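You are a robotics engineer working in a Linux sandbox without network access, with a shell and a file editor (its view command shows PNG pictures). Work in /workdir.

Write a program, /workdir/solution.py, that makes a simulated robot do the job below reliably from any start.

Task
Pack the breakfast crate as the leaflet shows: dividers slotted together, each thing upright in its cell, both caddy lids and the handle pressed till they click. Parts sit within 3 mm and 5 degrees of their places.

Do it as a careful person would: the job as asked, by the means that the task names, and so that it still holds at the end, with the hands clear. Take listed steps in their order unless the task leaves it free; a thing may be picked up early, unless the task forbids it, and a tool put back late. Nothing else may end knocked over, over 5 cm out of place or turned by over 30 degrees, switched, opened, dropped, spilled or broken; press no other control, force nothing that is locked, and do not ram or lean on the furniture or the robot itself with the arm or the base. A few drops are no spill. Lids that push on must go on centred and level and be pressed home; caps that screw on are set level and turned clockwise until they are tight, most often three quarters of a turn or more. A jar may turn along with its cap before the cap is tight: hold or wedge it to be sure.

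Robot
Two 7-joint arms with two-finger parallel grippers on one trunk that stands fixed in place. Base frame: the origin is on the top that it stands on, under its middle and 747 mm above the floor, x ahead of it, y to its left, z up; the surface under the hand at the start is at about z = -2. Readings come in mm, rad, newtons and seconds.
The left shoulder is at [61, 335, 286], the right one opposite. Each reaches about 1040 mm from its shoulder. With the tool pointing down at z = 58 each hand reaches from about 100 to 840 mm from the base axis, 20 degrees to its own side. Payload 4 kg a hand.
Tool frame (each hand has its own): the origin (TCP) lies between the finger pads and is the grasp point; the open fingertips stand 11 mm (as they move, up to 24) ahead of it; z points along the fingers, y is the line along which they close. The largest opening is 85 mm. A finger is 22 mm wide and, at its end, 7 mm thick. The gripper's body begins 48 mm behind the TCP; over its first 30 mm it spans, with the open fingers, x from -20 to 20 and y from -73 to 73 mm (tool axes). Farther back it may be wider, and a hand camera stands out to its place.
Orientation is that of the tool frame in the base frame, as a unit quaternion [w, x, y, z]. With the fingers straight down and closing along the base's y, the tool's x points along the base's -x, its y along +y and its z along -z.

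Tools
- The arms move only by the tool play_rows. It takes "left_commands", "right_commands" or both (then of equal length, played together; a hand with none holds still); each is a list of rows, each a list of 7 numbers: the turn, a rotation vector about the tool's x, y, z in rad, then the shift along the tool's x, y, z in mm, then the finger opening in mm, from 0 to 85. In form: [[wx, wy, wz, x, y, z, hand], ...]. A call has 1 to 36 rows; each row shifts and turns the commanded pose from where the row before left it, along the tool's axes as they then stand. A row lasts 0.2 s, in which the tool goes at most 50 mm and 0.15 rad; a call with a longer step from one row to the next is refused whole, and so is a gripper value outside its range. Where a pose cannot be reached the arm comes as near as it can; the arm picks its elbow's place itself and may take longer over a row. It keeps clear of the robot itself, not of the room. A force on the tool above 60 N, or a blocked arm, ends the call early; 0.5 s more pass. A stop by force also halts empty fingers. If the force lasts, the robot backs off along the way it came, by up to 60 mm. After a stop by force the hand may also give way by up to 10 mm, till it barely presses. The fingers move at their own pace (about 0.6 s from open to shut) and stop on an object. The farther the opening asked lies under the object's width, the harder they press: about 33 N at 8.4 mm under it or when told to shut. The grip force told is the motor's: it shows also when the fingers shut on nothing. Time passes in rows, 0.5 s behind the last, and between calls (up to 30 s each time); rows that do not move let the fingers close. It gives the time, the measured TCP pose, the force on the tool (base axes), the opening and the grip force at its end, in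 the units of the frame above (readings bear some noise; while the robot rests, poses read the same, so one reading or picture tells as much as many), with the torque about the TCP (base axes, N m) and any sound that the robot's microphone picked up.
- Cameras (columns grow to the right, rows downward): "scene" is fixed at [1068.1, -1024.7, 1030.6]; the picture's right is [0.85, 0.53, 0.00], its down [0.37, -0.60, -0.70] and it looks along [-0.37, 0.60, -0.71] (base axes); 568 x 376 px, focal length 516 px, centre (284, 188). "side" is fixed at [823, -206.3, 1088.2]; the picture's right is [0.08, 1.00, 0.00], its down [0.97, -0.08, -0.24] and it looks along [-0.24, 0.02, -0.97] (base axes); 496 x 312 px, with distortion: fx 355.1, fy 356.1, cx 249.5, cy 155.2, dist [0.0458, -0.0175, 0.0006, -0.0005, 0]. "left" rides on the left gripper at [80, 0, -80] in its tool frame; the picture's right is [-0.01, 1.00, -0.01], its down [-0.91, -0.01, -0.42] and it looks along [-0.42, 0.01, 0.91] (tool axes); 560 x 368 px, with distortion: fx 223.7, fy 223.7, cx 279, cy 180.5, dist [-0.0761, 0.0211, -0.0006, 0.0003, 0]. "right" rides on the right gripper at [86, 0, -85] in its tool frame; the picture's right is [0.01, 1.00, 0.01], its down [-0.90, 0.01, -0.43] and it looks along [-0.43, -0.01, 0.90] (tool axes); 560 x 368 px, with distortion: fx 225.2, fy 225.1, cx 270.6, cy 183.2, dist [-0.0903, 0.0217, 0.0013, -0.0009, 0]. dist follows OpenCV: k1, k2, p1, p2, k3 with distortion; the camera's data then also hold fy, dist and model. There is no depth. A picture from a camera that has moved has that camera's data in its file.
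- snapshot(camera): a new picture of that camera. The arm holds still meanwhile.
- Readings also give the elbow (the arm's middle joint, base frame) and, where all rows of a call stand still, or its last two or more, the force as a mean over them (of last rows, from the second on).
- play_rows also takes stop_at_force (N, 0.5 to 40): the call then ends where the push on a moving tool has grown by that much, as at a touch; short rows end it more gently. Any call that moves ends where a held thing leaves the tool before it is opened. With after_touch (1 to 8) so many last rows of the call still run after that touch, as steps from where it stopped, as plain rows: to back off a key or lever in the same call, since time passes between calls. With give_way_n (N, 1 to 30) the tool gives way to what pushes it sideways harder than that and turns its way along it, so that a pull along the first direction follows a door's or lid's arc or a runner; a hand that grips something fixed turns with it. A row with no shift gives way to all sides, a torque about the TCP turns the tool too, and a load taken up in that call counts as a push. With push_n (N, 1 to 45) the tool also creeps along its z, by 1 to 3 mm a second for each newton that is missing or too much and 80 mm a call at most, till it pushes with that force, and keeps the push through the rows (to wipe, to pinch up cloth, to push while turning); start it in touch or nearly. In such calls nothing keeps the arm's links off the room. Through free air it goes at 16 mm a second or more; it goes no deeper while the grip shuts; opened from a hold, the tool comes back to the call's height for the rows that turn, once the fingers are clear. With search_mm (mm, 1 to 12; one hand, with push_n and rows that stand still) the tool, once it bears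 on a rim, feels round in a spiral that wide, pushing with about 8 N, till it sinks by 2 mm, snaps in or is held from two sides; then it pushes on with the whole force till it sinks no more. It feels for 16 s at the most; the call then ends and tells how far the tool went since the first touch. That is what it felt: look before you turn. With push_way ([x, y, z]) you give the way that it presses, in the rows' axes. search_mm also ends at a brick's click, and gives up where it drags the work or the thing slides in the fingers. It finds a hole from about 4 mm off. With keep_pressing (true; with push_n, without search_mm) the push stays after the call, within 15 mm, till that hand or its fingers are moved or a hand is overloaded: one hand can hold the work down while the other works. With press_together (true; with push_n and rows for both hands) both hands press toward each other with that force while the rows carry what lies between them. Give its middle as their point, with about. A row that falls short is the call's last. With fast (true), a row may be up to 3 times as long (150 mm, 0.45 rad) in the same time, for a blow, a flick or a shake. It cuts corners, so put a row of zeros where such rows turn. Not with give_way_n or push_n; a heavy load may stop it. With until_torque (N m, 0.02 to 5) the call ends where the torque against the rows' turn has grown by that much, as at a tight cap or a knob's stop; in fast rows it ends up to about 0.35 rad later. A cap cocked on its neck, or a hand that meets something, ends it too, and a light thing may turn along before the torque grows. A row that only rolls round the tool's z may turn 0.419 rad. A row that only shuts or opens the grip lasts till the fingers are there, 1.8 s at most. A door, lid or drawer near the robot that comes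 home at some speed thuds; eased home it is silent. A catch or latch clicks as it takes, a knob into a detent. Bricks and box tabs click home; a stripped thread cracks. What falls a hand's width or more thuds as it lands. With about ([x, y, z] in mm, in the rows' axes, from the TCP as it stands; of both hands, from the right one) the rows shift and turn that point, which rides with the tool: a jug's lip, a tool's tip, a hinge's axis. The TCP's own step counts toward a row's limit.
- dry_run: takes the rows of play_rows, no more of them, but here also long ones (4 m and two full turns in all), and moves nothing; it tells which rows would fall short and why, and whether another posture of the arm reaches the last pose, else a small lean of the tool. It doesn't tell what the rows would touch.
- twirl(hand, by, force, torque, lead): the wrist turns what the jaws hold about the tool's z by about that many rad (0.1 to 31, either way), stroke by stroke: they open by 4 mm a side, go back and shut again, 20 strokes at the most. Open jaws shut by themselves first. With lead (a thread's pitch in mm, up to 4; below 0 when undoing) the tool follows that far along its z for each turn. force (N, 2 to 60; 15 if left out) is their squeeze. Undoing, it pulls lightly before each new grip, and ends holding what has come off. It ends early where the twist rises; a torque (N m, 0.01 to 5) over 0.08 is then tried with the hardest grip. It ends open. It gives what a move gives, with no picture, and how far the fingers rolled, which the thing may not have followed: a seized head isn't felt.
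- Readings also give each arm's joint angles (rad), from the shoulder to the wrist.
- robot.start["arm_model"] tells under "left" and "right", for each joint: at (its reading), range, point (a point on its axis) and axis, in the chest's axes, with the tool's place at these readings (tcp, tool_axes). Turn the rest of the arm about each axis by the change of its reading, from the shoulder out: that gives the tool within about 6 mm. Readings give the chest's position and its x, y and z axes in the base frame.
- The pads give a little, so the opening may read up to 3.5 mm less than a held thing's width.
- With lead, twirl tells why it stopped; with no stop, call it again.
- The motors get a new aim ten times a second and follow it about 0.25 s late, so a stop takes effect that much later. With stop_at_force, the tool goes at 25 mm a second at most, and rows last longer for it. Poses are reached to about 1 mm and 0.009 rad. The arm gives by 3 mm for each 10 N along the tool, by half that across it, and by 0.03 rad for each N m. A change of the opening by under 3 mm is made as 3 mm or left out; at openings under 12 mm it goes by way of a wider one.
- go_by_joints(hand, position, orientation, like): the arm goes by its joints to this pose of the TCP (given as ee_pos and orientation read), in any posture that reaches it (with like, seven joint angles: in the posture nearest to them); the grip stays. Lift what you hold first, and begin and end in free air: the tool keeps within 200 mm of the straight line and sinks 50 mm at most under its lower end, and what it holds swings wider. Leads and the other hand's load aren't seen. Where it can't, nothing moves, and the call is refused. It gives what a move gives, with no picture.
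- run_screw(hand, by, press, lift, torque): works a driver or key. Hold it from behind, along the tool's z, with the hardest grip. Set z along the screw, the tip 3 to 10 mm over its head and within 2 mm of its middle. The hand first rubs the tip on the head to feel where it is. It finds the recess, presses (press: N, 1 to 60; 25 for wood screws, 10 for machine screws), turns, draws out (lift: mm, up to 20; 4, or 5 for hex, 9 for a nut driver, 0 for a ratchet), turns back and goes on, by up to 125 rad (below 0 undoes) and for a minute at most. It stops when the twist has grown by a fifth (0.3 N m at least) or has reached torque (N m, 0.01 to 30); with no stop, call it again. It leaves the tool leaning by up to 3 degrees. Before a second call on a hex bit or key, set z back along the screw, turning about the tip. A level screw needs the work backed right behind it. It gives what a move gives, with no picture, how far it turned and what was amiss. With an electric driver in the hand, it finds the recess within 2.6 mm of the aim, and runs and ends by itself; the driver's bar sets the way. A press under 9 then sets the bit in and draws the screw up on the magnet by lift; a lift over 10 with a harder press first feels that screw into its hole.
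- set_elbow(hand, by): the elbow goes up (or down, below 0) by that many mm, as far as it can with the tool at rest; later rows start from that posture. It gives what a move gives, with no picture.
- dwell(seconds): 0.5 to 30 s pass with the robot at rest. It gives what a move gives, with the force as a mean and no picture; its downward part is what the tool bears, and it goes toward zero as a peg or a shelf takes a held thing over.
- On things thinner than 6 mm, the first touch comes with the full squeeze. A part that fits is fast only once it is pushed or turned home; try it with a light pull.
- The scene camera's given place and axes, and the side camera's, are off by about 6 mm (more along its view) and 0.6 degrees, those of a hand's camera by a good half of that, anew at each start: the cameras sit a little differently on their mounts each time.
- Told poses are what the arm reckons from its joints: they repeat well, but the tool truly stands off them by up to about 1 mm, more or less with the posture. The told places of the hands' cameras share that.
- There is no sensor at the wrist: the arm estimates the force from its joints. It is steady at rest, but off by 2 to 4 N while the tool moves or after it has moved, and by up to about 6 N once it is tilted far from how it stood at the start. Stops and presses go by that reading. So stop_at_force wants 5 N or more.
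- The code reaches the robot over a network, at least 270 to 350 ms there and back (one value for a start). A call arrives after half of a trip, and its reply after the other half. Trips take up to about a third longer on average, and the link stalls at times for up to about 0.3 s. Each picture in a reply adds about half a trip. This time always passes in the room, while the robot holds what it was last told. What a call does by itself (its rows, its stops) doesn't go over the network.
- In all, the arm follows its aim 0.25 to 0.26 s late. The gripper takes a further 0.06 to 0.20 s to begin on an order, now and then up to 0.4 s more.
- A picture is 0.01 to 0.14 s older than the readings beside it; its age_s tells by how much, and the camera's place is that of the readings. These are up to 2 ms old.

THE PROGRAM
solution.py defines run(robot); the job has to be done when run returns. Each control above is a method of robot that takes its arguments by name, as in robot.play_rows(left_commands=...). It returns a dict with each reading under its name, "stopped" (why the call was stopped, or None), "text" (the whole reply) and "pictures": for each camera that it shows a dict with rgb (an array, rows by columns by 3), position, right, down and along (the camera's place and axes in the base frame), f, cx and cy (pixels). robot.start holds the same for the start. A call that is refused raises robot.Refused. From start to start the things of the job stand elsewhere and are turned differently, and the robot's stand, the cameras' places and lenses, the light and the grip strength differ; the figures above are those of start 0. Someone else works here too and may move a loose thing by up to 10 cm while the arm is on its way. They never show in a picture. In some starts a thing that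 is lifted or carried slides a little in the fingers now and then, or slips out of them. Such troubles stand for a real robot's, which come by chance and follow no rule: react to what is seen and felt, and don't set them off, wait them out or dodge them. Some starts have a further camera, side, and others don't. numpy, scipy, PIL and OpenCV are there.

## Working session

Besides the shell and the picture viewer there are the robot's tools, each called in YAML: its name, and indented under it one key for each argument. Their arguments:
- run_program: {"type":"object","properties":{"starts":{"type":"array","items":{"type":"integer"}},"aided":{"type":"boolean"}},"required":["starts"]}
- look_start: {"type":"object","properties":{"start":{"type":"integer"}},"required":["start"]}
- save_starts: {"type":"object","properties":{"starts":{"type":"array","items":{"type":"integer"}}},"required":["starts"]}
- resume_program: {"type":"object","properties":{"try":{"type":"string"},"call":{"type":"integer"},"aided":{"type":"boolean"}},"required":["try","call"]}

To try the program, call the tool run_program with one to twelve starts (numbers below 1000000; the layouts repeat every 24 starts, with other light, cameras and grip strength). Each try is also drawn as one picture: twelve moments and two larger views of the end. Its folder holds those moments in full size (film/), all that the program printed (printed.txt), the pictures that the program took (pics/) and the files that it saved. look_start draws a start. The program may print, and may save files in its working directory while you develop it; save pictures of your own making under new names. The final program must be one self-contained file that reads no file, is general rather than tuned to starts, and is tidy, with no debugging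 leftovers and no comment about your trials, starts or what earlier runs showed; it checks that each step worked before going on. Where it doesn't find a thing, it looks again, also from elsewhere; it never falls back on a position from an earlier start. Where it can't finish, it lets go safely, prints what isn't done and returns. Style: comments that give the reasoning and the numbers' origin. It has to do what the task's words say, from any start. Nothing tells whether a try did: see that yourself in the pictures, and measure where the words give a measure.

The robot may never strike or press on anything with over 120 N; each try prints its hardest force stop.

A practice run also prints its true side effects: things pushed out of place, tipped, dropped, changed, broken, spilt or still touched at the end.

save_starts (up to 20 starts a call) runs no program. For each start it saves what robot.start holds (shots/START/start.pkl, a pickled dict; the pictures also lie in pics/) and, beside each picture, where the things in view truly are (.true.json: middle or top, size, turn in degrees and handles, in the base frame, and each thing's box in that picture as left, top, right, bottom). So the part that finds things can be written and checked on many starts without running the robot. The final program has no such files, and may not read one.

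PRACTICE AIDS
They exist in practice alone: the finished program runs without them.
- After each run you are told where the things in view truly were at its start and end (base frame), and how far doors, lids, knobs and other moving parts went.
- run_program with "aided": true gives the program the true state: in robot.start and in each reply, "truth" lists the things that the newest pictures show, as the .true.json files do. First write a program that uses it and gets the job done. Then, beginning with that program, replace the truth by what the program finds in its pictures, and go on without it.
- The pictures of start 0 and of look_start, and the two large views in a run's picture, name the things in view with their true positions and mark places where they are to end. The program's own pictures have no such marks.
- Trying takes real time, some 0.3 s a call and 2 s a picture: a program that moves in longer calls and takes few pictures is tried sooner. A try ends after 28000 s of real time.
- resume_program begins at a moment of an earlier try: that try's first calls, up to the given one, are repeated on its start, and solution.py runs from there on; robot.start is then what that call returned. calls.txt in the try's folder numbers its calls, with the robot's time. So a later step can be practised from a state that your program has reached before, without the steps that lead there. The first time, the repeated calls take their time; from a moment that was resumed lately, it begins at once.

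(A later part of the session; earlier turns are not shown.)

```bash
cd /workdir; cat > /tmp/e.py <<'EOF'
from ed import sub, between
I,J='src/i_job.py','src/j_job.py'
sub(I,'''    def look_at_crate(self, arm):
''','''    def crate_as_seen(self, guess, views):
        """The crate near a guessed pose as one hand's pictures show it, and the share of its outline that they show.

        An arm errs by 1 mm either way with its posture, so the crate may seem up to 2 mm higher or lower than at first.
        Where only two of its walls are in sight any height would fit, so each mm has to gain 2 % of the outline.
        """
        others, tries = self.around(self.crate), []
        for rise in np.linspace(-2.4, 2.4, 7):
            crate = self.crate.at(Pose(guess.R, (*guess.p[:2], self.board.pose.p[2] + rise)))
            share = support(fit(crate, views, others, (2.5, 1.5, 1), "xyY"), views, others)[0]
            tries.append((share - 0.02 * abs(rise), crate.pose))
        return max(tries, key=lambda pair: pair[0])

    def look_at_crate(self, arm):
''')
between(I,'''        seen = [fit(both.at(both.pose), [view], others, (1.5, 1), "xyY") for view in views]''','''    def move_crate(self''','''        shares, poses = zip(*(self.crate_as_seen(both.pose, [view]) for view in views))
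        print("    anchor", arm.hand, *[np.r_[self.crate.pose.local(c.p)[:2], c.p[2] - self.board.pose.p[2]].round(1) for c in poses], np.round(shares, 2))  #DBG
        if shares[0] < 0.5:
            self.look_round_crate()
            raise Trouble("the crate isn't where it was")
        self.move_crate(poses[0])
        views[1].told = poses[0] * poses[1].inverse() * views[1].told
        return views[:1 + (shares[1] > 0.5)]

    def look_round_crate(self):
        """Pictures of the crate from all sides, in which it is found anew."""
        views, old = self.look_around(self.crate.middle), self.crate.pose
        guesses, others = [self.crate.at(old)], self.around(self.crate)
        if found := find_crate(views):
            turn = wrap(2 * (heading(found.pose.x) - heading(old.x))) / 2
            guesses.append(self.crate.at(Pose(rot(turn * UP) @ old.R, (*found.pose.p[:2], old.p[2]))))
        tries = [self.crate_as_seen(shift_search(crate, views, (8, 8, 0), 2, others).pose, views) for crate in guesses]
        self.move_crate(max(tries, key=lambda pair: pair[0])[1])
        return views

''')
sub(I,'''"""The crate near a guessed pose as one hand's pictures show it, and the share of its outline that they show.''',
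 '''"""Fits the crate near a guessed pose to one hand's pictures. Returns its outline's share on edges, and its pose.''')
sub(J,'''            if max(grasp.width - 4, 2) < arm.width < grasp.width + 3:
                return
''','''            if max(grasp.width - 4, 2) < arm.width < grasp.width + 3:
                body.pose = arm.pose * grasp.pose.inverse()     # whichever gave way, it is now between the pads
                return
''')
sub(J,'''        body.pose = taker.pose * grasp.pose.inverse()
''','')
sub(J,'''            if -6 < arm.pose.p[2] - pose.p[2] < 4.5 or name in self.clicked:
''','''            # A divider that sticks deep in its grooves slides home once it is free; a pull would lift the crate.
            if -6 < arm.pose.p[2] - pose.p[2] < (15 if "divider" in name else 4.5) or name in self.clicked:
''')
EOF
PYTHONPATH=dev python /tmp/e.py; cd dev; export OMP_NUM_THREADS=1; cat > t83.py <<'EOF'
# final check of each thing: old and new look_at_crate against the end truth
from L import *
import re, builtins
pr=print; print=lambda *a,**k:None
N=['milk','orange juice','berry juice','water','tea lid','muesli','biscuits','coffee lid','jam','salt','pepper']
G=np.array([complex(x,y) for x in (-60,0,60) for y in (-90,-30,30,90)][:11]); rows=[]
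for l in dict.fromkeys(open('ends.txt')):
    if l.split()[0] not in sys.argv[2:]: continue
    b=l.split()[0]; s,*v=map(int,re.findall(r'-?\d+',l[4:])); run=f'{b}_start{s}'
    if not os.path.exists(f'../runs/{run}/rec.pkl'): continue
    Q=np.array(v[::2])+1j*np.array(v[1::2]); a,c=np.linalg.lstsq(np.c_[G,np.ones(11)],Q[5:],rcond=None)[0]
    D=(Q[:5]-c)/a; GD=np.round(D.real/30)*30+1j*np.round(D.imag/60)*60
    L=open(f'../runs/{run}/log.txt').read(); m=re.search(r'CRATE \[(.*)\] (\S+) (\S+)',L)
    a=float(m[3])*np.exp(1j*np.radians(float(m[2]))); c=(Q[:5]-a*GD).mean(); E=(Q[5:]-c-a*G)*abs(a)/a
    P=Past(run)
    for name,e in zip(N,E):
        k=re.findall(rf'(\d+) +anchor.*\n\d+ +packed {name} \[(.*?)\]',L)
        if not k: continue
        n=int(k[-1][0]); old=complex(*map(float,k[-1][1].split()[:2]))
        j=P.at(n-1); V={v.name:v for v in (P.view(n-1),P.view(n))}; j.snapshot=lambda c:V[c]
        t=time.time(); views=j.look_at_crate(j.arms[P.view(n-1).name]); t=time.time()-t
        j.measure_packed(name,views); new=complex(*j.place_of(name).local(j.bodies[name].pose.p)[:2])
        rows.append((e,old,new,j.crate.pose.p[2]-j.board.pose.p[2],t))
pickle.dump(rows,open(sys.argv[1],'wb'))
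EOF
python t83.py /tmp/a.pkl 025 035 & python t83.py /tmp/b.pkl 038; wait; python - <<'EOF'
import pickle,numpy as np
A=np.array(pickle.load(open('/tmp/a.pkl','rb'))+pickle.load(open('/tmp/b.pkl','rb')))
rms=lambda x:np.sqrt((abs(x)**2).mean()).round(3)
z=A[:,3].real.round(1)
for m in (z==z,z!=0): print(m.sum(),'old',rms((A[:,0]-A[:,1])[m]),abs((A[:,0]-A[:,1])[m]).max().round(2),'new',rms((A[:,0]-A[:,2])[m]),abs((A[:,0]-A[:,2])[m]).max().round(2))
print(np.unique(z,return_counts=True),A[:,4].real.mean())
EOF
```

```text
    anchor right [0.  0.1 0. ] [-0.5  0.7  0. ] [0.94 0.95]
    packed milk [ 0.4 -0.7 -0. ] 0.0 [[0.89, 64.0], [0.8, 56.0]] 0.8
    anchor right [0.1 0.1 0. ] [-0.5  0.3  0. ] [0.96 0.91]
    packed orange juice [ 0.  -0.3 -0. ] 0.0 [[0.81, 65.0], [0.7, 56.0]] 0.73
    anchor right [-0.1 -0.1  0. ] [-0.8 -0.2  0. ] [0.94 0.93]
    packed berry juice [ 0.2  0.1 -0. ] 0.0 [[0.84, 64.0], [0.64, 56.0]] 0.67
    anchor right [-0.2 -0.1  0. ] [-0.4  0.   0. ] [0.93 0.9 ]
    packed water [ 0.5 -0.4 -0. ] 0.0 [[0.84, 64.0], [0.69, 59.0]] 0.74
    anchor left [ 0.1 -0.3  0. ] [0.5 0.6 0. ] [0.93 0.88]
    packed tea lid [-0. -1.  0.] 0.0 [[0.9, 67.0], [0.65, 48.0]] 0.75
    anchor right [ 0. -0.  0.] [-0.7 -0.   0. ] [0.95 0.91]
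    packed muesli [ 0.4  1.3 -0. ] 0.0 [[0.86, 70.0], [0.88, 49.0]] 0.83
    anchor right [0.1 0.4 0. ] [-0.6  0.   0. ] [0.92 0.9 ]
    packed biscuits [-0.2 -0.2 -0. ] 0.0 [[0.86, 72.0], [0.89, 50.0]] 0.83
    anchor left [-0.2  0.1  0. ] [ 0.5 -0.   0. ] [0.9  0.89]
    packed coffee lid [-0.7 -0.1  0. ] 0.0 [[0.72, 68.0], [0.7, 38.0]] 0.66
    anchor right [-0.1  0.2  0. ] [-0.4  0.3  0. ] [0.89 0.93]
    packed jam [ 0.5 -0.2 -0. ] 0.0 [[0.87, 79.0], [0.77, 58.0]] 0.71
    anchor right [0.1 0.2 0. ] [-0.4 -0.3  0. ] [0.91 0.9 ]
    packed salt [-0.4 -0.4 -0. ] 0.0 [[0.82, 88.0], [0.89, 64.0]] 0.81
    anchor right [-0.2  0.1  0. ] [-0.5 -0.3  0. ] [0.91 0.84]
    packed pepper [ 1.1 -0.3 -0. ] 0.0 [[0.83, 88.0], [0.64, 64.0]] 0.7
    anchor right [-0.1  0.1  0. ] [ 0.6 -0.2  0. ] [0.97 0.93]
    packed milk [-0.7  0.4  0. ] 0.0 [[0.94, 64.0], [0.82, 60.0]] 0.84
    anchor right [0. 0. 0.] [0.7 0.3 0. ] [0.97 0.94]
    packed orange juice [-0.1 -0.9  0. ] 0.0 [[0.94, 64.0], [0.68, 60.0]] 0.78
    anchor left [-0.   0.2  0. ] [-0.1 -0.2  0. ] [0.91 0.89]
    packed berry juice [-0.5  0.6  0. ] 0.0 [[0.83, 62.0], [0.8, 56.0]] 0.75
    anchor left [-0.3 -0.1  0. ] [-0.2 -0.2  0. ] [0.9  0.88]
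    packed water [-0.1  0.8  0. ] 0.0 [[0.91, 62.0], [0.81, 56.0]] 0.82
    anchor right [ 0.1 -0.1  0. ] [ 0.3 -0.1  0. ] [0.95 0.88]
    packed tea lid [-0.1 -0.6  0. ] 0.0 [[0.94, 68.0], [0.71, 40.0]] 0.78
    anchor left [-0.2  0.2  0. ] [-0.1  0.2  0. ] [0.9 0.9]
    packed muesli [0.1 1.1 0. ] 0.0 [[0.89, 72.0], [0.86, 50.0]] 0.83
    anchor right [-0.   0.2  0. ] [0.5 0.1 0. ] [0.96 0.81]
    packed biscuits [-0.2  0.2  0. ] 0.0 [[0.95, 72.0], [0.84, 52.0]] 0.85
    anchor left [0.1 0.2 0. ] [-0.  -0.1  0. ] [0.91 0.85]
    packed coffee lid [-0.1  0.5  0. ] 0.0 [[0.76, 68.0], [0.69, 45.0]] 0.69
    anchor right [0.2 0.2 0. ] [ 0.5 -0.5  0. ] [0.9 0.9]
    packed jam [-0.6  1.2  0. ] 0.0 [[0.89, 76.0], [0.72, 52.0]] 0.77
    anchor right [0. 0. 0.] [0.2 0.  0. ] [0.85 0.88]
    packed salt [ 1.1 -0.1  0. ] 0.0 [[0.87, 88.0], [0.82, 64.0]] 0.82
    anchor right [-0.   0.2  0. ] [0.6 0.4 0. ] [0.87 0.85]
    packed pepper [-0.3 -0.4  0. ] 0.0 [[0.85, 88.0], [0.64, 64.0]] 0.72
    anchor right [ 0.1 -0.  -0. ] [ 1.2 -0.1 -0. ] [0.89 0.92]
    packed milk [ 0.7 -0.6  0. ] 0.0 [[0.93, 64.0], [0.77, 56.0]] 0.82
    anchor left [ 0.1 -0.2 -0. ] [-1.7  0.1 -0. ] [0.84 0.9 ]
    packed orange juice [-0.2 -0.7  0. ] 0.0 [[0.88, 62.0], [0.75, 56.0]] 0.75
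    anchor right [ 0.2  0.3 -0. ] [ 0.8  0.3 -0. ] [0.87 0.87]
    packed berry juice [-0.2  0.2  0. ] 0.0 [[0.79, 65.0], [0.66, 56.0]] 0.68
    anchor right [-0.2 -0.1 -0. ] [ 0.3 -0.4 -0. ] [0.84 0.83]
    packed water [-0.6 -0.8  0. ] 0.0 [[0.87, 65.0], [0.75, 59.0]] 0.78
    anchor right [ 0.4  0.  -0. ] [ 1.2 -0.2 -0. ] [0.84 0.91]
    packed tea lid [-0.6  0.2  0. ] 0.0 [[0.84, 68.0], [0.74, 38.0]] 0.76
    anchor right [ 0.1  0.1 -0. ] [ 0.9 -0.1 -0. ] [0.93 0.89]
    packed muesli [-1.2  0.6  0. ] 0.0 [[0.85, 72.0], [0.9, 49.0]] 0.84
    anchor right [ 0.1  0.2 -0. ] [ 0.9 -0.2 -0. ] [0.88 0.86]
    packed biscuits [-0.3  0.7  0. ] 0.0 [[0.86, 72.0], [0.94, 49.0]] 0.85
    anchor left [ 0.1 -0.1 -0. ] [-1.5 -0.  -0. ] [0.87 0.9 ]
    packed coffee lid [0.9 0.2 0. ] 0.0 [[0.77, 66.0], [0.61, 44.0]] 0.67
    anchor right [ 0.1 -0.3 -0. ] [ 1.4 -0.5 -0. ] [0.84 0.87]
    packed jam [0.2 0.2 0. ] 0.0 [[0.88, 78.0], [0.83, 53.0]] 0.8
    anchor left [ 0.4  0.  -0. ] [-1.7  1.  -0. ] [0.91 0.83]
    packed salt [ 0.5 -0.6  0. ] 0.0 [[0.82, 88.0], [0.9, 61.0]] 0.81
    anchor right [ 0. -0. -0.] [ 1.1 -0.2 -0. ] [0.89 0.83]
    packed pepper [0.9 0.5 0. ] 0.0 [[0.85, 88.0], [0.58, 66.0]] 0.69
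    anchor right [ 0.2 -0.  -0. ] [ 0.1 -0.2 -0. ] [0.88 0.96]
    packed milk [ 0.3  0.8 -0. ] 0.0 [[0.96, 62.0], [0.83, 56.0]] 0.85
    anchor right [-0. -0. -0.] [ 0.4  0.  -0. ] [0.94 0.93]
    packed orange juice [ 0.2 -0.5 -0. ] 0.0 [[0.91, 62.0], [0.76, 56.0]] 0.8
    anchor right [ 0.2 -0.4 -0. ] [ 0.3 -0.3 -0. ] [0.9  0.91]
    packed berry juice [ 1.1  0.7 -0. ] 0.0 [[0.94, 62.0], [0.74, 56.0]] 0.8
    anchor left [ 0.1 -0.1 -0. ] [-0.4 -0.1 -0. ] [0.93 0.93]
    packed water [ 0.3  1.1 -0. ] 0.0 [[0.92, 64.0], [0.67, 53.0]] 0.75
    anchor left [-0.  -0.1 -0. ] [-0.5  0.5 -0. ] [0.89 0.86]
    packed tea lid [ 0.2 -0.3  0. ] 0.0 [[0.88, 68.0], [0.71, 50.0]] 0.74
    anchor right [ 0.1  0.2 -0. ] [-0. -0. -0.] [0.94 0.9 ]
    packed muesli [-0.6  0.1 -0. ] 0.0 [[0.9, 72.0], [0.92, 50.0]] 0.86
    anchor right [-0.2 -0.1 -0. ] [ 0.1 -0.1 -0. ] [0.92 0.87]
    packed biscuits [-0.2  0.1 -0. ] 0.0 [[0.84, 72.0], [0.92, 50.0]] 0.82
    anchor left [ 0.4 -0.1 -0. ] [ 0.1  0.3 -0. ] [0.93 0.87]
    packed coffee lid [-0.3 -1.1  0. ] 0.0 [[0.84, 68.0], [0.7, 40.0]] 0.68
    anchor right [ 0.  -0.1 -0. ] [ 0.2 -0.7 -0. ] [0.71 0.88]
    packed jam [0.6 0.3 0. ] 0.0 [[0.92, 78.0], [0.88, 53.0]] 0.8
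    anchor right [ 0.1 -0.4 -0. ] [ 0.2 -0.7 -0. ] [0.85 0.9 ]
    packed salt [ 0.4  0.  -0. ] 0.0 [[0.85, 88.0], [0.89, 67.0]] 0.82
    anchor right [-0.1  0.  -0. ] [-0.2 -0.1 -0. ] [0.89 0.88]
    packed pepper [-0.3 -0.9 -0. ] 0.0 [[0.84, 88.0], [0.65, 67.0]] 0.72
    anchor right [0.  0.2 0. ] [ 0.2 -0.5  0. ] [0.86 0.96]
    packed milk [-0.7 -0.4  0. ] 0.0 [[0.92, 62.0], [0.69, 56.0]] 0.78
    anchor right [-0.2  0.2  0. ] [-0.2 -0.4  0. ] [0.85 0.91]
    packed orange juice [0.8 0.6 0. ] 0.0 [[0.88, 62.0], [0.78, 57.0]] 0.78
    anchor left [-0.  -0.1  0. ] [-0.3  0.7  0. ] [0.96 0.91]
    packed berry juice [ 0.5 -0.5  0. ] 0.0 [[0.8, 62.0], [0.72, 56.0]] 0.7
    anchor left [ 0.1 -0.2  0. ] [-0.1  0.5  0. ] [0.85 0.89]
    packed water [-0.9  0.4  0. ] 0.0 [[0.86, 62.0], [0.71, 56.0]] 0.75
    anchor left [ 0.1 -0.3  0. ] [-0.1  0.7  0. ] [0.85 0.86]
    packed tea lid [ 0.4 -0.5  0. ] 0.0 [[0.89, 67.0], [0.5, 47.0]] 0.66
    anchor right [0.3 0.2 0. ] [-0.1 -0.1  0. ] [0.95 0.92]
    packed muesli [0.4 0.4 0. ] 0.0 [[0.85, 71.0], [0.85, 51.0]] 0.79
    anchor right [ 0.2 -0.2  0. ] [-0.1 -0.3  0. ] [0.97 0.9 ]
    packed biscuits [-0.7  0.2  0. ] 0.0 [[0.89, 71.0], [0.86, 52.0]] 0.84
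    anchor left [ 0.3 -0.3  0. ] [-0.1  0.1  0. ] [0.81 0.85]
    packed coffee lid [0.5 0.8 0. ] 0.0 [[0.8, 67.0], [0.4, 45.0]] 0.6
    anchor right [0.2 0.1 0. ] [ 0.2 -0.7  0. ] [0.7  0.68]
    packed jam [0.3 0.7 0. ] 0.0 [[0.85, 78.0], [0.76, 54.0]] 0.78
    anchor right [0.1 0.2 0. ] [-0.  -0.6  0. ] [0.9  0.87]
    packed salt [-0.5 -0.4  0. ] 0.0 [[0.86, 85.0], [0.85, 64.0]] 0.82
    anchor right [0.2 0.  0. ] [-0.1 -0.1  0. ] [0.85 0.88]
    packed pepper [-0.2  0.3  0. ] 0.0 [[0.74, 88.0], [0.62, 64.0]] 0.65
    anchor left [-0.4  0.   0. ] [-0.7  1.4  0. ] [0.93 0.81]
    packed milk [ 0.5 -0.4 -0. ] 0.0 [[0.85, 62.0], [0.64, 59.0]] 0.71
    anchor left [ 0.2 -0.2  0. ] [-0.5  1.7  0. ] [0.82 0.9 ]
    packed orange juice [ 0.   0.5 -0. ] 0.0 [[0.85, 62.0], [0.71, 56.0]] 0.72
    anchor right [-0.2  0.   0. ] [-0. -1.  0.] [0.88 0.77]
    packed berry juice [-0.2  0.5 -0. ] 0.0 [[0.75, 65.0], [0.52, 56.0]] 0.6
    anchor right [-0. -0.  0.] [ 0.2 -1.2  0. ] [0.82 0.78]
    packed water [-0.9 -0.2 -0. ] 0.0 [[0.81, 65.0], [0.66, 59.0]] 0.68
    anchor left [ 0.1 -0.1  0. ] [-0.2  1.5  0. ] [0.84 0.84]
    packed tea lid [-0.9  1.1  0. ] 0.0 [[0.79, 68.0], [0.64, 55.0]] 0.65
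    anchor left [-0.2 -0.1  0.8] [-0.2  1.5  0. ] [0.87 0.84]
    packed muesli [ 0.6 -0.   0. ] 0.0 [[0.88, 72.0], [0.74, 47.0]]    anchor left [-0.  -0.1  0. ] [-0.9 -0.6  0. ] [0.97 0.9 ]
    packed milk [-0.4  0.   0. ] 0.0 [[0.9, 64.0], [0.71, 59.0]] 0.75
    anchor left [ 0.2 -0.1  0. ] [-1.3 -0.5  0. ] [0.93 0.9 ]
    packed orange juice [0.6 0.3 0. ] 0.0 [[0.92, 62.0], [0.72, 57.0]] 0.76
    anchor right [-0. -0.  0.] [0.1 0.6 0. ] [0.95 0.93]
    packed berry juice [-1.2  0.7  0. ] 0.0 [[0.82, 62.0], [0.64, 56.0]] 0.67
    anchor right [-0.1  0.1  0. ] [-0.   0.4  0. ] [0.93 0.91]
    packed water [0.3 0.5 0. ] 0.0 [[0.9, 62.0], [0.72, 59.0]] 0.74
    anchor left [0.2 0.2 0. ] [-0.9  0.4  0. ] [0.9  0.86]
    packed tea lid [ 0.8 -0.5  0. ] 0.0 [[0.87, 68.0], [0.65, 54.0]] 0.72
    anchor left [-0.1 -0.1  0. ] [-0.8 -0.2  0. ] [0.94 0.85]
    packed muesli [0.8 0.3 0. ] 0.0 [[0.93, 72.0], [0.85, 46.0]] 0.85
    anchor left [ 0.1 -0.   0. ] [-0.8 -0.7  0. ] [0.95 0.88]
    packed biscuits [-0.7  0.7  0. ] 0.0 [[0.86, 72.0], [0.8, 50.0]] 0.77
    anchor left [ 0.  -0.3  0. ] [-1.2 -0.2  0. ] [0.92 0.94]
    packed coffee lid [0.2 0.2 0. ] 0.0 [[0.8, 68.0], [0.55, 44.0]] 0.67
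    anchor right [ 0.1 -0.1  0. ] [0.6 0.6 0. ] [0.95 0.88]
    packed jam [ 0.4 -0.9  0. ] 0.0 [[0.8, 78.0], [0.82, 54.0]] 0.75
    anchor right [0.1 0.3 0. ] [0.6 0.4 0. ] [0.91 0.93]
    packed salt [-0.3 -0.8  0. ] 0.0 [[0.83, 88.0], [0.94, 64.0]] 0.84
    anchor right [ 0.1 -0.   0. ] [0.6 0.1 0. ] [0.92 0.88]
    packed pepper [ 0.  -0.1  0. ] 0.0 [[0.81, 88.0], [0.74, 64.0]] 0.73
    anchor left [ 0.3 -0.1 -0. ] [ 1.4  1.4 -0. ] [0.93 0.86]
    packed milk [-0.1 -0.6 -0. ] 0.0 [[0.98, 62.0], [0.9, 53.0]] 0.86
    anchor right [ 0.3  0.2 -0. ] [-0.6 -0.1 -0. ] [0.98 0.91]
    packed orange juice [-0.8 -0.6 -0. ] 0.0 [[0.96, 62.0], [0.78, 56.0]] 0.83
    anchor right [-0.2  0.  -0. ] [-0.5 -0.4 -0. ] [0.97 0.9 ]
    packed berry juice [-0.4 -0.1 -0. ] 0.0 [[0.89, 62.0], [0.75, 56.0]] 0.74
    anchor right [ 0.1  0.  -0. ] [-0.6 -0.4 -0. ] [0.94 0.9 ]
    packed water [-0.3 -0.9 -0. ] 0.0 [[0.91, 62.0], [0.83, 59.0]] 0.81
    anchor right [ 0.  0. -0.] [-0.7 -0.2 -0. ] [0.95 0.89]
    packed tea lid [ 0.9 -0.9  0. ] 0.0 [[0.91, 67.0], [0.84, 44.0]] 0.84
    anchor right [ 0.1 -0.  -0. ] [-0.5 -0.1 -0. ] [0.95 0.88]
    packed muesli [-0.5 -0.7 -0. ] 0.0 [[0.98, 69.0], [0.93, 50.0]] 0.92
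    anchor right [-0.   0.2 -0. ] [-0.8 -0.6 -0. ] [0.92 0.89]
    packed biscuits [ 0.7 -0.9 -0. ] 0.0 [[0.9, 69.0], [0.94, 49.0]] 0.87
    anchor left [-0.2 -0.2 -0. ] [ 1.4 -0.5 -0. ] [0.92 0.92]
    packed coffee lid [-0.4  0.9  0. ] 0.0 [[0.88, 68.0], [0.82, 38.0]] 0.82
    anchor right [ 0.1  0.1 -0. ] [-0.8  0.6 -0. ] [0.79 0.67]
    packed jam [ 0.8 -0.6 -0. ] 0.0 [[0.91, 79.0], [0.88, 54.0]] 0.81
    anchor right [-0.1  0.1 -0. ] [-0.9 -0.4 -0. ] [0.88 0.73]
    packed salt [-0.3 -1.1 -0. ] 0.0 [[0.9, 88.0], [0.91, 65.0]] 0.86
    anchor left [-1.  -0.3 -0. ] [ 0.4 -0.2 -0. ] [0.9 0.9]
    packed pepper [ 0.1 -0.8 -0. ] 0.0 [[0.82, 88.0], [0.87, 62.0]] 0.8
    anchor left [ 0.1  0.  -0. ] [ 0.1  0.6 -0. ] [0.82 0.77]
    packed milk [ 0.6 -0.3  0. ] 0.0 [[0.98, 63.0], [0.86, 60.0]] 0.88
    anchor right [ 0.4 -0.2 -0. ] [ 1.  -0.8 -0. ] [0.94 0.91]
    packed orange juice [-0.4  0.2  0. ] 0.0 [[0.79, 64.0], [0.73, 57.0]] 0.67
    anchor right [-0.1  0.1 -0. ] [ 0.7 -1.1 -0. ] [0.92 0.87]
    packed berry juice [-0.4 -1.   0. ] 0.0 [[0.86, 62.0], [0.63, 58.0]] 0.71
    anchor right [-0.3  0.1 -0. ] [ 0.8 -0.5 -0. ] [0.87 0.89]
    packed water [-0.  -1.1  0. ] 0.0 [[0.84, 64.0], [0.79, 60.0]] 0.75
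    anchor left [-0.2  0.4 -0. ] [-0.6  1.2 -0. ] [0.88 0.84]
    packed tea lid [ 0.1 -0.6  0. ] 0.0 [[0.81, 67.0], [0.79, 47.0]] 0.73
    anchor left [ 0.  -0.3 -0. ] [-0.7  0.4 -0. ] [0.94 0.84]
    packed muesli [-0.2 -0.3  0. ] 0.0 [[0.93, 69.0], [0.78, 49.0]] 0.81
    anchor right [-0.1 -0.  -0. ] [ 0.9 -0.6 -0. ] [0.86 0.86]
    packed biscuits [ 0.1 -0.2  0. ] 0.0 [[0.79, 72.0], [0.92, 53.0]] 0.76
    anchor right [-0.3 -0.3 -0. ] [ 0.1 -0.9 -0. ] [0.89 0.86]
    packed coffee lid [ 0.9 -0.3  0. ] 0.0 [[0.74, 68.0], [0.77, 47.0]] 0.68
    anchor right [-0.   0.1 -0. ] [ 0.5 -0.5 -0. ] [0.62 0.88]
    packed jam [0.  0.6 0. ] 0.0 [[0.87, 79.0], [0.84, 56.0]] 0.82
    anchor right [ 0.2 -0.  -0. ] [ 0.7 -0.6 -0. ] [0.85 0.86]
    packed salt [0.4 0.7 0. ] 0.0 [[0.75, 88.0], [0.85, 64.0]] 0.76
    anchor right [-0.1 -0.  -0. ] [ 0.9 -0.7 -0. ] [0.87 0.78]
    packed pepper [ 0.1 -0.9  0. ] 0.0 [[0.78, 88.0], [0.71, 64.0]] 0.71
    anchor right [ 0.1  0.  -0. ] [ 0.1 -0.2 -0. ] [0.94 0.91]
    packed milk [0.1 0.5 0. ] 0.0 [[0.93, 64.0], [0.87, 56.0]] 0.8
    anchor right [ 0.1  0.2 -0. ] [ 0.  -0.2 -0. ] [0.97 0.9 ]
    packed orange juice [ 0.6 -0.6  0. ] 0.0 [[0.9, 64.0], [0.8, 57.0]] 0.75
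    anchor left [ 0.3  0.1 -0. ] [ 0.5  0.4 -0. ] [0.97 0.9 ]
    packed berry juice [-0.3 -0.6  0. ] 0.0 [[0.91, 62.0], [0.79, 51.0]] 0.73
    anchor right [-0.3 -0.1 -0. ] [-0.1 -0.6 -0. ] [0.93 0.89]
    packed water [-0.2 -0.1  0. ] 0.0 [[0.91, 64.0], [0.82, 59.0]] 0.82
    anchor left [ 0.2 -0.1 -0. ] [ 0.4  0.2 -0. ] [0.86 0.87]
    packed tea lid [-0.  -0.5  0. ] 0.0 [[0.81, 68.0], [0.76, 47.0]] 0.73
    anchor right [-0.  -0.2 -0. ] [ 0.  -0.1 -0. ] [0.91 0.88]
    packed muesli [-1.1 -0.2  0. ] 0.0 [[0.93, 72.0], [0.9, 50.0]] 0.88
    anchor right [ 0.3 -0.1 -0. ] [ 0.1 -0.5 -0. ] [0.89 0.86]
    packed biscuits [-0.1 -0.3  0. ] 0.0 [[0.92, 72.0], [0.89, 50.0]] 0.87
    anchor left [ 0.1  0.1 -0. ] [ 0.4  0.3 -0. ] [0.88 0.94]
    packed coffee lid [-0.2 -0.6  0. ] 0.0 [[0.79, 67.0], [0.53, 44.0]] 0.62
    anchor left [-0.1  0.  -0. ] [ 0.5  0.1 -0. ] [0.75 0.84]
    packed jam [ 1.  -1.3  0. ] 0.0 [[0.9, 78.0], [0.86, 64.0]] 0.84
    anchor right [-0.1 -0.  -0. ] [ 0.2 -0.3 -0. ] [0.91 0.87]
    packed salt [-0.4  0.6  0. ] 0.0 [[0.9, 88.0], [0.94, 64.0]] 0.87
    anchor right [-0. -0. -0.] [-0.5  0.2 -0. ] [0.86 0.88]
    packed pepper [ 0.6 -0.3  0. ] 0.0 [[0.81, 86.0], [0.64, 67.0]] 0.71
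    anchor right [ 0.1 -0.4  0. ] [-1.  -0.3  0. ] [0.89 0.94]
    packed milk [ 0.5 -0.5  0. ] 0.0 [[0.93, 64.0], [0.84, 56.0]] 0.82
    anchor right [0.3 0.1 0. ] [-0.6  0.3  0. ] [0.93 0.94]
    packed orange juice [ 0.6 -0.5  0. ] 0.0 [[0.88, 64.0], [0.78, 56.0]] 0.78
    anchor right [0.  0.5 0. ] [-0.4 -0.   0. ] [0.93 0.88]
    packed berry juice [-0.2 -0.2  0. ] 0.0 [[0.88, 64.0], [0.72, 56.0]] 0.77
    anchor right [ 0.2 -0.4  0. ] [-0.4 -1.  -0.8] [0.89 0.88]
    packed water [-1.   0.6  0. ] 0.0 [[0.93, 64.0], [0.81, 60.0]] 0.84
    anchor left [-0.1 -0.   0. ] [1.1 0.  0. ] [0.89 0.86]
    packed tea lid [ 0.6 -0.3  0. ] 0.0 [[0.93, 67.0], [0.71, 50.0]] 0.77
    anchor right [-0.2 -0.1  0. ] [-0.3  0.2  0. ] [0.93 0.88]
    packed muesli [0.6 0.2 0. ] 0.0 [[0.87, 72.0], [0.88, 50.0]] 0.81
    anchor right [0.  0.1 0. ] [-0.2 -0.5  0. ] [0.92 0.89]
< truncated lines 223-241 >
...id [0.1 0.9 0. ] 0.0 [[0.75, 66.0], [0.72, 48.0]] 0.68
    anchor right [0.1 0.2 0. ] [-0.  -0.6  0. ] [0.97 0.76]
    packed muesli [ 0.2  0.7 -0. ] 0.0 [[0.85, 71.0], [0.7, 50.0]] 0.72
    anchor right [ 0.4 -0.2  0. ] [ 0.6 -0.1  0. ] [0.96 0.84]
    packed biscuits [-0.9  0.3 -0. ] 0.0 [[0.88, 71.0], [0.79, 51.0]] 0.78
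    anchor left [ 0.4 -0.5  0. ] [-0.  -0.5  0. ] [0.9  0.88]
    packed coffee lid [-0.7  0.2  0. ] 0.0 [[0.79, 68.0], [0.57, 44.0]] 0.66
    anchor left [ 0.  -0.2  0. ] [-0.1  0.1  0. ] [0.88 0.79]
    packed jam [ 0.2  0.6 -0. ] 0.0 [[0.81, 77.0], [0.84, 66.0]] 0.78
    anchor left [-0.1 -0.2  0. ] [0.2 0.3 0. ] [0.91 0.88]
    packed salt [ 0.   0.1 -0. ] 0.0 [[0.83, 88.0], [0.93, 65.0]] 0.83
    anchor right [0.2 0.1 0. ] [ 0.7 -0.   0. ] [0.92 0.75]
    packed pepper [-0.3  0.1 -0. ] 0.0 [[0.79, 88.0], [0.31, 11.0]] 0.51
    anchor right [0.  0.3 0. ] [-0.4  0.   0. ] [0.95 0.95]
    packed milk [ 0.9 -0.2  0. ] 0.0 [[0.94, 64.0], [0.83, 56.0]] 0.84
    anchor right [0.1 0.2 0. ] [-0.3  0.1  0. ] [0.96 0.93]
    packed orange juice [0.6 1.  0. ] 0.0 [[0.93, 64.0], [0.72, 56.0]] 0.75
    anchor right [ 0.2 -0.2  0. ] [-0.2 -0.4  0. ] [0.95 0.88]
    packed berry juice [-1.  -0.3  0. ] 0.0 [[0.89, 64.0], [0.68, 57.0]] 0.73
    anchor right [-0.2 -0.2  0. ] [-0.5 -0.3  0. ] [0.94 0.89]
    packed water [-1.1  0.2  0. ] 0.0 [[0.92, 64.0], [0.8, 60.0]] 0.82
    anchor left [ 0.5 -0.   0. ] [ 1.  -0.2  0. ] [0.95 0.82]
    packed tea lid [ 0.  -0.2  0. ] 0.0 [[0.92, 68.0], [0.77, 48.0]] 0.82
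    anchor left [-0.3 -0.2  0. ] [-0.1  0.1  0. ] [0.89 0.79]
    packed muesli [-0.9 -0.8  0. ] 0.0 [[0.94, 72.0], [0.89, 46.0]] 0.88
    anchor right [ 0.1 -0.1  0. ] [-0.3 -0.3  0. ] [0.9  0.87]
    packed biscuits [0.5 0.7 0. ] 0.0 [[0.87, 72.0], [0.93, 49.0]] 0.84
    anchor right [0.  0.5 0. ] [-0.8  0.3  0. ] [0.89 0.88]
    packed coffee lid [ 0.7 -0.2  0. ] 0.0 [[0.78, 68.0], [0.79, 47.0]] 0.73
    anchor right [ 0.  -0.2  0. ] [-0.6 -0.1  0. ] [0.92 0.87]
    packed jam [0.  0.3 0. ] 0.0 [[0.9, 78.0], [0.79, 58.0]] 0.76
    anchor left [0.2 0.2 0. ] [ 1.2 -0.2  0. ] [0.91 0.75]
    packed salt [ 0.5 -0.1  0. ] 0.0 [[0.84, 88.0], [0.89, 62.0]] 0.83
    anchor right [0.1 0.5 0. ] [-0.6  0.4  0. ] [0.87 0.88]
    packed pepper [-0.2  0.3  0. ] 0.0 [[0.88, 88.0], [0.74, 64.0]] 0.78
    anchor right [ 0.2  0.  -0. ] [ 0.4 -0.7 -0. ] [0.84 0.93]
    packed milk [-0.6 -0.7 -0. ] 0.0 [[0.93, 62.0], [0.85, 56.0]] 0.81
    anchor left [ 0.2  0.  -0. ] [-0.3  0.4 -0. ] [0.94 0.89]
    packed orange juice [-0.2  0.9 -0. ] 0.0 [[0.94, 65.0], [0.72, 56.0]] 0.79
    anchor right [-0.2 -0.  -0. ] [ 0.4 -0.8 -0. ] [0.93 0.89]
    packed berry juice [ 0.1 -0.2 -0. ] 0.0 [[0.89, 62.0], [0.7, 56.0]] 0.73
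    anchor right [ 0.2  0.1 -0. ] [ 0.6 -0.7 -0. ] [0.88 0.92]
    packed water [ 1.1 -0.3 -0. ] 0.0 [[0.95, 62.0], [0.82, 59.0]] 0.84
    anchor left [-0.   0.2 -0. ] [-0.7  0.7 -0. ] [0.91 0.84]
    packed tea lid [ 0.4 -1.1  0. ] 0.0 [[0.93, 67.0], [0.65, 47.0]] 0.78
    anchor right [ 0.2 -0.1 -0. ] [ 0.9 -0.9 -0. ] [0.91 0.92]
    packed muesli [-0.1  0.2 -0. ] 0.0 [[0.87, 72.0], [0.85, 51.0]] 0.82
    anchor right [ 0.  -0.1 -0. ] [ 0.3 -0.6 -0. ] [0.9 0.9]
    packed biscuits [ 0.8 -0.8 -0. ] 0.0 [[0.81, 72.0], [0.94, 50.0]] 0.81
    anchor right [-0.2  0.1 -0. ] [ 0.4 -0.8 -0. ] [0.83 0.9 ]
    packed coffee lid [-0.3 -0.1  0. ] 0.0 [[0.78, 68.0], [0.74, 47.0]] 0.72
    anchor right [-0.   0.1 -0. ] [ 0.7 -0.1 -0. ] [0.81 0.88]
    packed jam [0.1 0.2 0. ] 0.0 [[0.89, 78.0], [0.87, 53.0]] 0.81
    anchor right [-0.1 -0.1 -0. ] [ 0.6 -0.3 -0. ] [0.91 0.9 ]
    packed salt [ 0.5  0.4 -0. ] 0.0 [[0.85, 88.0], [0.93, 64.0]] 0.86
    anchor right [ 0.1  0.2 -0. ] [ 0.5 -0.3 -0. ] [0.93 0.89]
    packed pepper [ 0.4 -0.  -0. ] 0.0 [[0.86, 88.0], [0.75, 64.0]] 0.78
    anchor right [0. 0. 0.] [ 0.3 -0.9  0. ] [0.92 0.92]
    packed milk [ 1.  -0.4  0. ] 0.0 [[0.9, 64.0], [0.84, 56.0]] 0.84
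    anchor right [-0.1 -0.1  0. ] [ 0.1 -0.3  0. ] [0.95 0.91]
    packed orange juice [-0.5 -0.5  0. ] 0.0 [[0.86, 64.0], [0.72, 56.0]] 0.75
    anchor right [0.1 0.  0. ] [ 0.1 -0.4  0. ] [0.94 0.88]
    packed berry juice [ 0.1 -0.8  0. ] 0.0 [[0.85, 64.0], [0.71, 56.0]] 0.71
    anchor right [0. 0. 0.] [ 0.2 -0.7  0. ] [0.91 0.87]
    packed water [-0.1  0.9  0. ] 0.0 [[0.87, 64.0], [0.76, 59.0]] 0.76
    anchor right [0.2 0.4 0. ] [0.6 1.  0. ] [0.92 0.89]
    packed tea lid [0.6 0.1 0. ] 0.0 [[0.8, 68.0], [0.76, 37.0]] 0.73
    anchor right [-0.1 -0.1  0. ] [ 0.1 -0.5  0. ] [0.92 0.9 ]
    packed muesli [ 0.4 -0.8  0. ] 0.0 [[0.83, 68.0], [0.84, 52.0]] 0.77
    anchor right [-0.2 -0.1  0. ] [ 0.1 -0.5  0. ] [0.9  0.88]
    packed biscuits [-0.1  0.4  0. ] 0.0 [[0.86, 72.0], [0.9, 52.0]] 0.79
    anchor right [0.1 0.2 0. ] [ 0.1 -0.5  0. ] [0.84 0.85]
    packed coffee lid [-1.  -0.1  0. ] 0.0 [[0.8, 68.0], [0.53, 56.0]] 0.62
    anchor right [-0.2  0.4  0. ] [0.  0.2 0. ] [0.83 0.92]
    packed jam [-0.1 -1.   0. ] 0.0 [[0.87, 78.0], [0.86, 54.0]] 0.83
    anchor right [ 0.  -0.2  0. ] [ 0.3 -0.7  0. ] [0.88 0.86]
    packed salt [ 0.6 -0.2  0. ] 0.0 [[0.83, 88.0], [0.89, 64.0]] 0.82
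    anchor right [-0.1  0.1  0. ] [-0.1 -0.5  0. ] [0.9  0.86]
    packed pepper [0.8 0.3 0. ] 0.0 [[0.82, 88.0], [0.72, 64.0]] 0.75
 0.78
    anchor left [0.1 0.3 0. ] [-0.5  1.6  0. ] [0.92 0.81]
    packed biscuits [-1.4  0.5 -0. ] 0.0 [[0.87, 72.0], [0.63, 49.0]] 0.73
    anchor left [-0.1  0.4  0. ] [-1.2  0.7  0. ] [0.73 0.85]
    packed coffee lid [ 0.3 -0.1  0. ] 0.0 [[0.66, 53.0], [0.57, 44.0]] 0.57
    anchor right [-0.3  0.2  0. ] [ 0.7 -1.6  0. ] [0.77 0.78]
    packed jam [ 0.1  0.7 -0. ] 0.0 [[0.91, 78.0], [0.8, 55.0]] 0.76
    anchor right [-0.1  0.2  0. ] [ 1.2 -1.6  0. ] [0.82 0.87]
    packed salt [-0.4 -0.2 -0. ] 0.0 [[0.83, 88.0], [0.79, 64.0]] 0.77
    anchor right [-0.1  0.1  0. ] [ 1.1 -1.6  0. ] [0.81 0.85]
    packed pepper [-0.1  0.2 -0. ] 0.0 [[0.76, 88.0], [0.67, 64.0]] 0.68
    anchor left [-0.  0.  0.] [0.7 0.3 0. ] [0.76 0.83]
    packed milk [0.9 0.6 0. ] 0.0 [[0.94, 64.0], [0.86, 52.0]] 0.84
    anchor left [-0.4  0.3  0. ] [0.4 0.6 0. ] [0.88 0.87]
    packed orange juice [ 0.1 -0.3  0. ] 0.0 [[0.83, 64.0], [0.71, 50.0]] 0.74
    anchor right [-0.2  0.4  0. ] [-1.  -0.3  0. ] [0.89 0.87]
    packed berry juice [ 0.9 -0.1  0. ] 0.0 [[0.88, 64.0], [0.49, 56.0]] 0.64
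    anchor right [ 0.1 -0.   0. ] [-0.6 -0.8  0. ] [0.84 0.86]
    packed water [-0.2  0.5  0. ] 0.0 [[0.89, 64.0], [0.66, 59.0]] 0.75
    anchor right [-0.1  0.1  0. ] [-1.5  0.1  0. ] [0.97 0.89]
    packed tea lid [ 0.4 -0.4  0. ] 0.0 [[0.84, 68.0], [0.76, 44.0]] 0.75
    anchor right [0.  0.1 0. ] [-1.  -0.5  0. ] [0.92 0.86]
    packed muesli [ 0.3 -0.6  0. ] 0.0 [[0.93, 70.0], [0.81, 49.0]] 0.83
    anchor right [0.2 0.1 0. ] [-0.8 -0.7  0. ] [0.88 0.85]
    packed biscuits [0.4 0.6 0. ] 0.0 [[0.83, 70.0], [0.9, 48.0]] 0.81
    anchor left [-0.1 -0.1  0. ] [ 0.7 -0.2  0. ] [0.84 0.88]
    packed coffee lid [ 0.1 -0.6  0. ] 0.0 [[0.69, 68.0], [0.79, 37.0]] 0.68
    anchor right [0.1 0.5 0. ] [-0.9 -0.2  0. ] [0.85 0.76]
    packed jam [ 0.9 -0.2  0. ] 0.0 [[0.91, 78.0], [0.78, 53.0]] 0.81
    anchor right [ 0.  -0.1  0. ] [-1.1 -0.6  0. ] [0.87 0.85]
    packed salt [0.9 0.2 0. ] 0.0 [[0.88, 88.0], [0.86, 66.0]] 0.83
    anchor left [-0.3 -0.3  0. ] [0.6 0.2 0. ] [0.9  0.86]
    packed pepper [ 0.7 -1.1  0. ] 0.0 [[0.71, 88.0], [0.79, 61.0]] 0.71
    anchor left [-0.1  0.4 -0. ] [ 0.2  1.  -0. ] [0.84 0.83]
    packed milk [0.7 0.1 0. ] 0.0 [[0.9, 64.0], [0.73, 59.0]] 0.76
    anchor right [-0.1  0.1 -0. ] [-0.8 -0.4 -0. ] [0.92 0.84]
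    packed orange juice [-0.7  0.7  0. ] 0.0 [[0.8, 65.0], [0.79, 57.0]] 0.76
    anchor right [ 0.   0.1 -0. ] [-0.7 -0.6 -0. ] [0.89 0.82]
    packed berry juice [0.8 0.8 0. ] 0.0 [[0.79, 65.0], [0.7, 56.0]] 0.71
    anchor right [-0.1 -0.  -0. ] [-0.6 -1.  -0.8] [0.86 0.8 ]
    packed water [ 0.6 -0.6  0. ] 0.0 [[0.84, 64.0], [0.8, 59.0]] 0.75
    anchor left [ 0.5  0.  -0. ] [ 1.1  0.8 -0. ] [0.81 0.76]
    packed tea lid [-1.1  0.1  0. ] 0.0 [[0.79, 67.0], [0.69, 48.0]] 0.62
    anchor left [-0.  -0.1 -0. ] [ 0.5  0.8 -0. ] [0.93 0.84]
    packed muesli [0.2 0.1 0. ] 0.0 [[0.74, 71.0], [0.84, 45.0]] 0.68
    anchor right [-0.1  0.1 -0. ] [-0.6 -0.9 -0. ] [0.86 0.77]
    packed biscuits [ 0.2 -0.4  0. ] 0.0 [[0.75, 70.0], [0.77, 50.0]] 0.67
    anchor right [ 0.3  0.3 -0. ] [-0.7 -0.  -0. ] [0.87 0.73]
    packed coffee lid [0.7 1.  0. ] 0.0 [[0.7, 68.0], [0.6, 47.0]] 0.58
    anchor right [-0.  -0.1 -0. ] [-0.6 -0.7 -0. ] [0.64 0.73]
    packed jam [ 0.7 -0.5  0. ] 0.0 [[0.85, 78.0], [0.75, 60.0]] 0.73
    anchor right [ 0.2 -0.  -0. ] [-0.1 -0.8 -0. ] [0.74 0.86]
    packed salt [-0.7 -0.4  0. ] 0.0 [[0.86, 88.0], [0.79, 64.0]] 0.74
    anchor right [-0.  -0.1 -0. ] [-0.4 -0.8 -0. ] [0.78 0.84]
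    packed pepper [0.1 0.5 0. ] 0.0 [[0.75, 88.0], [0.6, 64.0]] 0.59
    anchor right [-0.1  0.1  0. ] [ 0.4 -1.8  0. ] [0.84 0.94]
    packed milk [-0.6 -0.1 -0. ] 0.0 [[0.93, 64.0], [0.8, 56.0]] 0.81
    anchor right [-0.1 -0.4  0. ] [ 0.4 -2.1  0. ] [0.88 0.92]
    packed orange juice [ 0.8  0.4 -0. ] 0.0 [[0.83, 64.0], [0.71, 56.0]] 0.74
    anchor left [ 0.4 -0.3  0. ] [0.2 1.6 0. ] [0.93 0.83]
    packed berry juice [-0.9  0.5 -0. ] 0.0 [[0.91, 62.0], [0.71, 56.0]] 0.75
    anchor right [0.1 0.1 0. ] [ 1.1 -1.3  0. ] [0.83 0.9 ]
    packed water [ 0.  -0.8 -0. ] 0.0 [[0.9, 62.0], [0.76, 59.0]] 0.77
    anchor left [-0.1 -0.1  0. ] [-0.7  0.7  0. ] [0.91 0.84]
    packed tea lid [-0.8 -0.9  0. ] 0.0 [[0.95, 68.0], [0.7, 47.0]] 0.81
    anchor right [-0.1 -0.   0. ] [ 0.2 -1.7  0. ] [0.9  0.88]
    packed muesli [ 0.8 -0.1 -0. ] 0.0 [[0.78, 70.0], [0.87, 50.0]] 0.78
    anchor right [-0.2 -0.1  0. ] [ 0.3 -1.6  0. ] [0.89 0.87]
    packed biscuits [ 0.1 -0.7 -0. ] 0.0 [[0.81, 70.0], [0.87, 50.0]] 0.8
    anchor left [ 0.  -0.1  0. ] [-0.1  0.9  0. ] [0.9  0.93]
    packed coffee lid [0.5 0.1 0. ] 0.0 [[0.85, 68.0], [0.44, 44.0]] 0.65
    anchor right [-0.4 -0.1 -0.8] [ 0.4 -1.6  0. ] [0.77 0.93]
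    packed jam [0.1 0.9 0. ] 0.0 [[0.86, 78.0], [0.86, 53.0]] 0.82
    anchor right [0.  0.2 0. ] [ 1.1 -1.3  0. ] [0.87 0.91]
    packed salt [-0.2 -0.4 -0. ] 0.0 [[0.81, 88.0], [0.91, 65.0]] 0.81
    anchor right [0.2 0.  0. ] [ 0.8 -1.1  0. ] [0.88 0.88]
    packed pepper [-0.2 -1.1 -0. ] 0.0 [[0.77, 88.0], [0.71, 65.0]] 0.7
    anchor right [ 0.1 -0.  -0. ] [ 1.1 -1.  -0. ] [0.81 0.93]
    packed milk [ 0.3 -0.6 -0. ] 0.0 [[0.83, 64.0], [0.69, 56.0]] 0.73
    anchor right [ 0.   0.1 -0. ] [ 0.9 -0.2 -0. ] [0.88 0.94]
    packed orange juice [ 1.  -0.1 -0. ] 0.0 [[0.79, 64.0], [0.68, 56.0]] 0.69
    anchor right [-0.1  0.  -0. ] [ 1.1 -0.9 -0. ] [0.87 0.89]
    packed berry juice [-0.   0.1 -0. ] 0.0 [[0.78, 64.0], [0.7, 56.0]] 0.71
    anchor right [-0.3 -0.   0.8] [ 1.1 -0.7 -0. ] [0.8  0.88]
    packed water [0.2 0.  0. ] 0.0 [[0.72, 64.0], [0.78, 59.0]] 0.68
    anchor left [ 0.   0.1 -0. ] [-0.7  0.2 -0. ] [0.91 0.8 ]
    packed tea lid [-0.1  0.4  0. ] 0.0 [[0.95, 67.0], [0.52, 51.0]] 0.7
    anchor right [ 0.1 -0.1 -0. ] [ 1.2 -0.5 -0. ] [0.9  0.89]
    packed muesli [ 0.4 -0.3 -0. ] 0.0 [[0.81, 72.0], [0.89, 50.0]] 0.8
    anchor right [-0.1 -0.1 -0. ] [ 0.9 -0.3 -0. ] [0.9  0.87]
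    packed biscuits [-0.7  0.3 -0. ] 0.0 [[0.84, 72.0], [0.95, 49.0]] 0.84
    anchor left [-0.2  0.3 -0. ] [-0.9 -0.5 -0. ] [0.95 0.88]
    packed coffee lid [ 0.2 -0.2  0. ] 0.0 [[0.77, 67.0], [0.64, 39.0]] 0.66
    anchor right [-0.1  0.4 -0. ] [ 0.2  0.2 -0. ] [0.9  0.87]
    packed jam [ 0.5 -0.4 -0. ] 0.0 [[0.8, 78.0], [0.8, 58.0]] 0.76
    anchor right [ 0.1  0.1 -0. ] [ 1.1 -0.6 -0. ] [0.85 0.92]
    packed salt [ 0.8  0.2 -0. ] 0.0 [[0.78, 88.0], [0.91, 63.0]] 0.81
    anchor left [ 0.1 -0.  -0. ] [-1.2 -0.3 -0. ] [0.86 0.79]
    packed pepper [ 0.5  0.2 -0. ] 0.0 [[0.88, 86.0], [0.42, 64.0]] 0.64
    anchor right [-0.   0.2  0. ] [ 0.7 -0.3  0. ] [0.8  0.94]
    packed milk [ 0.5 -0.7  0. ] 0.0 [[0.92, 65.0], [0.68, 56.0]] 0.77
    anchor right [ 0.2 -0.2  0. ] [ 1.1 -0.6  0. ] [0.91 0.9 ]
    packed orange juice [0.7 0.4 0. ] 0.0 [[0.86, 65.0], [0.64, 56.0]] 0.65
    anchor right [-0.1  0.   0. ] [ 0.8 -0.5  0. ] [0.88 0.88]
    packed berry juice [ 0.7 -0.   0. ] 0.0 [[0.76, 65.0], [0.56, 56.0]] 0.55
    anchor left [0.2 0.2 0. ] [-1.7  0.4  0. ] [0.82 0.8 ]
    packed water [ 0.6 -0.3  0. ] 0.0 [[0.88, 62.0], [0.62, 56.0]] 0.7
    anchor left [-0.  -0.3  0. ] [-1.   0.8  0. ] [0.85 0.79]
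    packed tea lid [0.6 0.6 0. ] 0.0 [[0.8, 65.0], [0.73, 47.0]] 0.72
    anchor right [-0.  -0.3  0. ] [ 1.4 -0.3  0. ] [0.92 0.88]
    packed muesli [0.3 0.1 0. ] 0.0 [[0.8, 69.0], [0.84, 52.0]] 0.77
    anchor right [ 0.2 -0.1  0. ] [ 1.1 -0.6  0. ] [0.96 0.89]
    packed biscuits [-0.3  0.7  0. ] 0.0 [[0.9, 69.0], [0.83, 52.0]] 0.82
    anchor left [ 0.  -0.1  0. ] [-1.2  0.5  0. ] [0.77 0.86]
    packed coffee lid [-0.5 -0.8  0. ] 0.0 [[0.72, 67.0], [0.61, 44.0]] 0.56
    anchor left [0.4 0.2 0. ] [-0.3 -0.   0. ] [0.81 0.78]
    packed jam [0.7 0.2 0. ] 0.0 [[0.8, 79.0], [0.69, 66.0]] 0.68
    anchor right [-0.1 -0.2  0. ] [ 0.8 -0.5  0. ] [0.82 0.75]
    packed salt [-0.4  0.3  0. ] 0.0 [[0.79, 83.0], [0.8, 64.0]] 0.74
    anchor right [-0.1 -0.2  0. ] [ 0.9 -0.4  0. ] [0.77 0.86]
    packed pepper [0.2 0.7 0. ] 0.0 [[0.72, 88.0], [0.63, 64.0]] 0.63
    anchor right [0.  0.1 0. ] [-0.8 -0.8 -0.8] [0.94 0.83]
    packed milk [0.6 0.1 0. ] 0.0 [[0.94, 62.0], [0.79, 56.0]] 0.83
    anchor right [-0.1 -0.2  0. ] [-1.1 -0.7  0. ] [0.94 0.85]
    packed orange juice [0.7 0.8 0. ] 0.0 [[0.95, 61.0], [0.58, 56.0]] 0.74
    anchor right [ 0.1 -0.5  0. ] [-1.1 -0.7  0. ] [0.91 0.87]
    packed berry juice [ 0.2 -0.1  0. ] 0.0 [[0.91, 62.0], [0.64, 56.0]] 0.72
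    anchor right [0.6 0.1 0. ] [-0.5 -0.1  0. ] [0.86 0.84]
    packed water [-0.2  0.9  0. ] 0.0 [[0.91, 62.0], [0.67, 59.0]] 0.74
    anchor left [ 0.3 -0.5 -0.8] [1.  0.1 0. ] [0.83 0.89]
    packed tea lid [-0.6 -0.6  0. ] 0.0 [[0.78, 68.0], [0.83, 49.0]] 0.75
    anchor left [-0.1  0.1  0. ] [1.  0.7 0. ] [0.87 0.92]
    packed muesli [0.9 0.6 0. ] 0.0 [[0.92, 70.0], [0.75, 45.0]] 0.8
    anchor left [ 0.2 -0.1  0. ] [0.6 0.1 0. ] [0.96 0.93]
    packed biscuits [-0.7 -0.2  0. ] 0.0 [[0.83, 70.0], [0.86, 47.0]] 0.76
    anchor right [0.  0.2 0. ] [-0.6 -0.3  0. ] [0.83 0.8 ]
    packed coffee lid [ 0.7 -0.   0. ] 0.0 [[0.87, 67.0], [0.66, 47.0]] 0.73
    anchor right [-0.2 -0.1  0. ] [-0.9 -1.   0. ] [0.95 0.87]
    packed jam [0.  0.7 0. ] 0.0 [[0.92, 77.0], [0.77, 57.0]] 0.8
    anchor left [-0.1 -0.1  0. ] [0.5 0.3 0. ] [0.87 0.77]
    packed salt [ 0.5 -0.8  0. ] 0.0 [[0.84, 88.0], [0.93, 62.0]] 0.84
    anchor right [ 0.1 -0.3  0. ] [-0.9 -1.1  0. ] [0.92 0.84]
    packed pepper [ 0.5 -0.   0. ] 0.0 [[0.86, 87.0], [0.68, 64.0]] 0.75
231 old 0.682 1.6 new 0.682 1.61
4 old 0.605 0.86 new 0.659 0.84
(array([-0.8,  0. ,  0.8]), array([  2, 227,   2])) 0.15786855871027167
```

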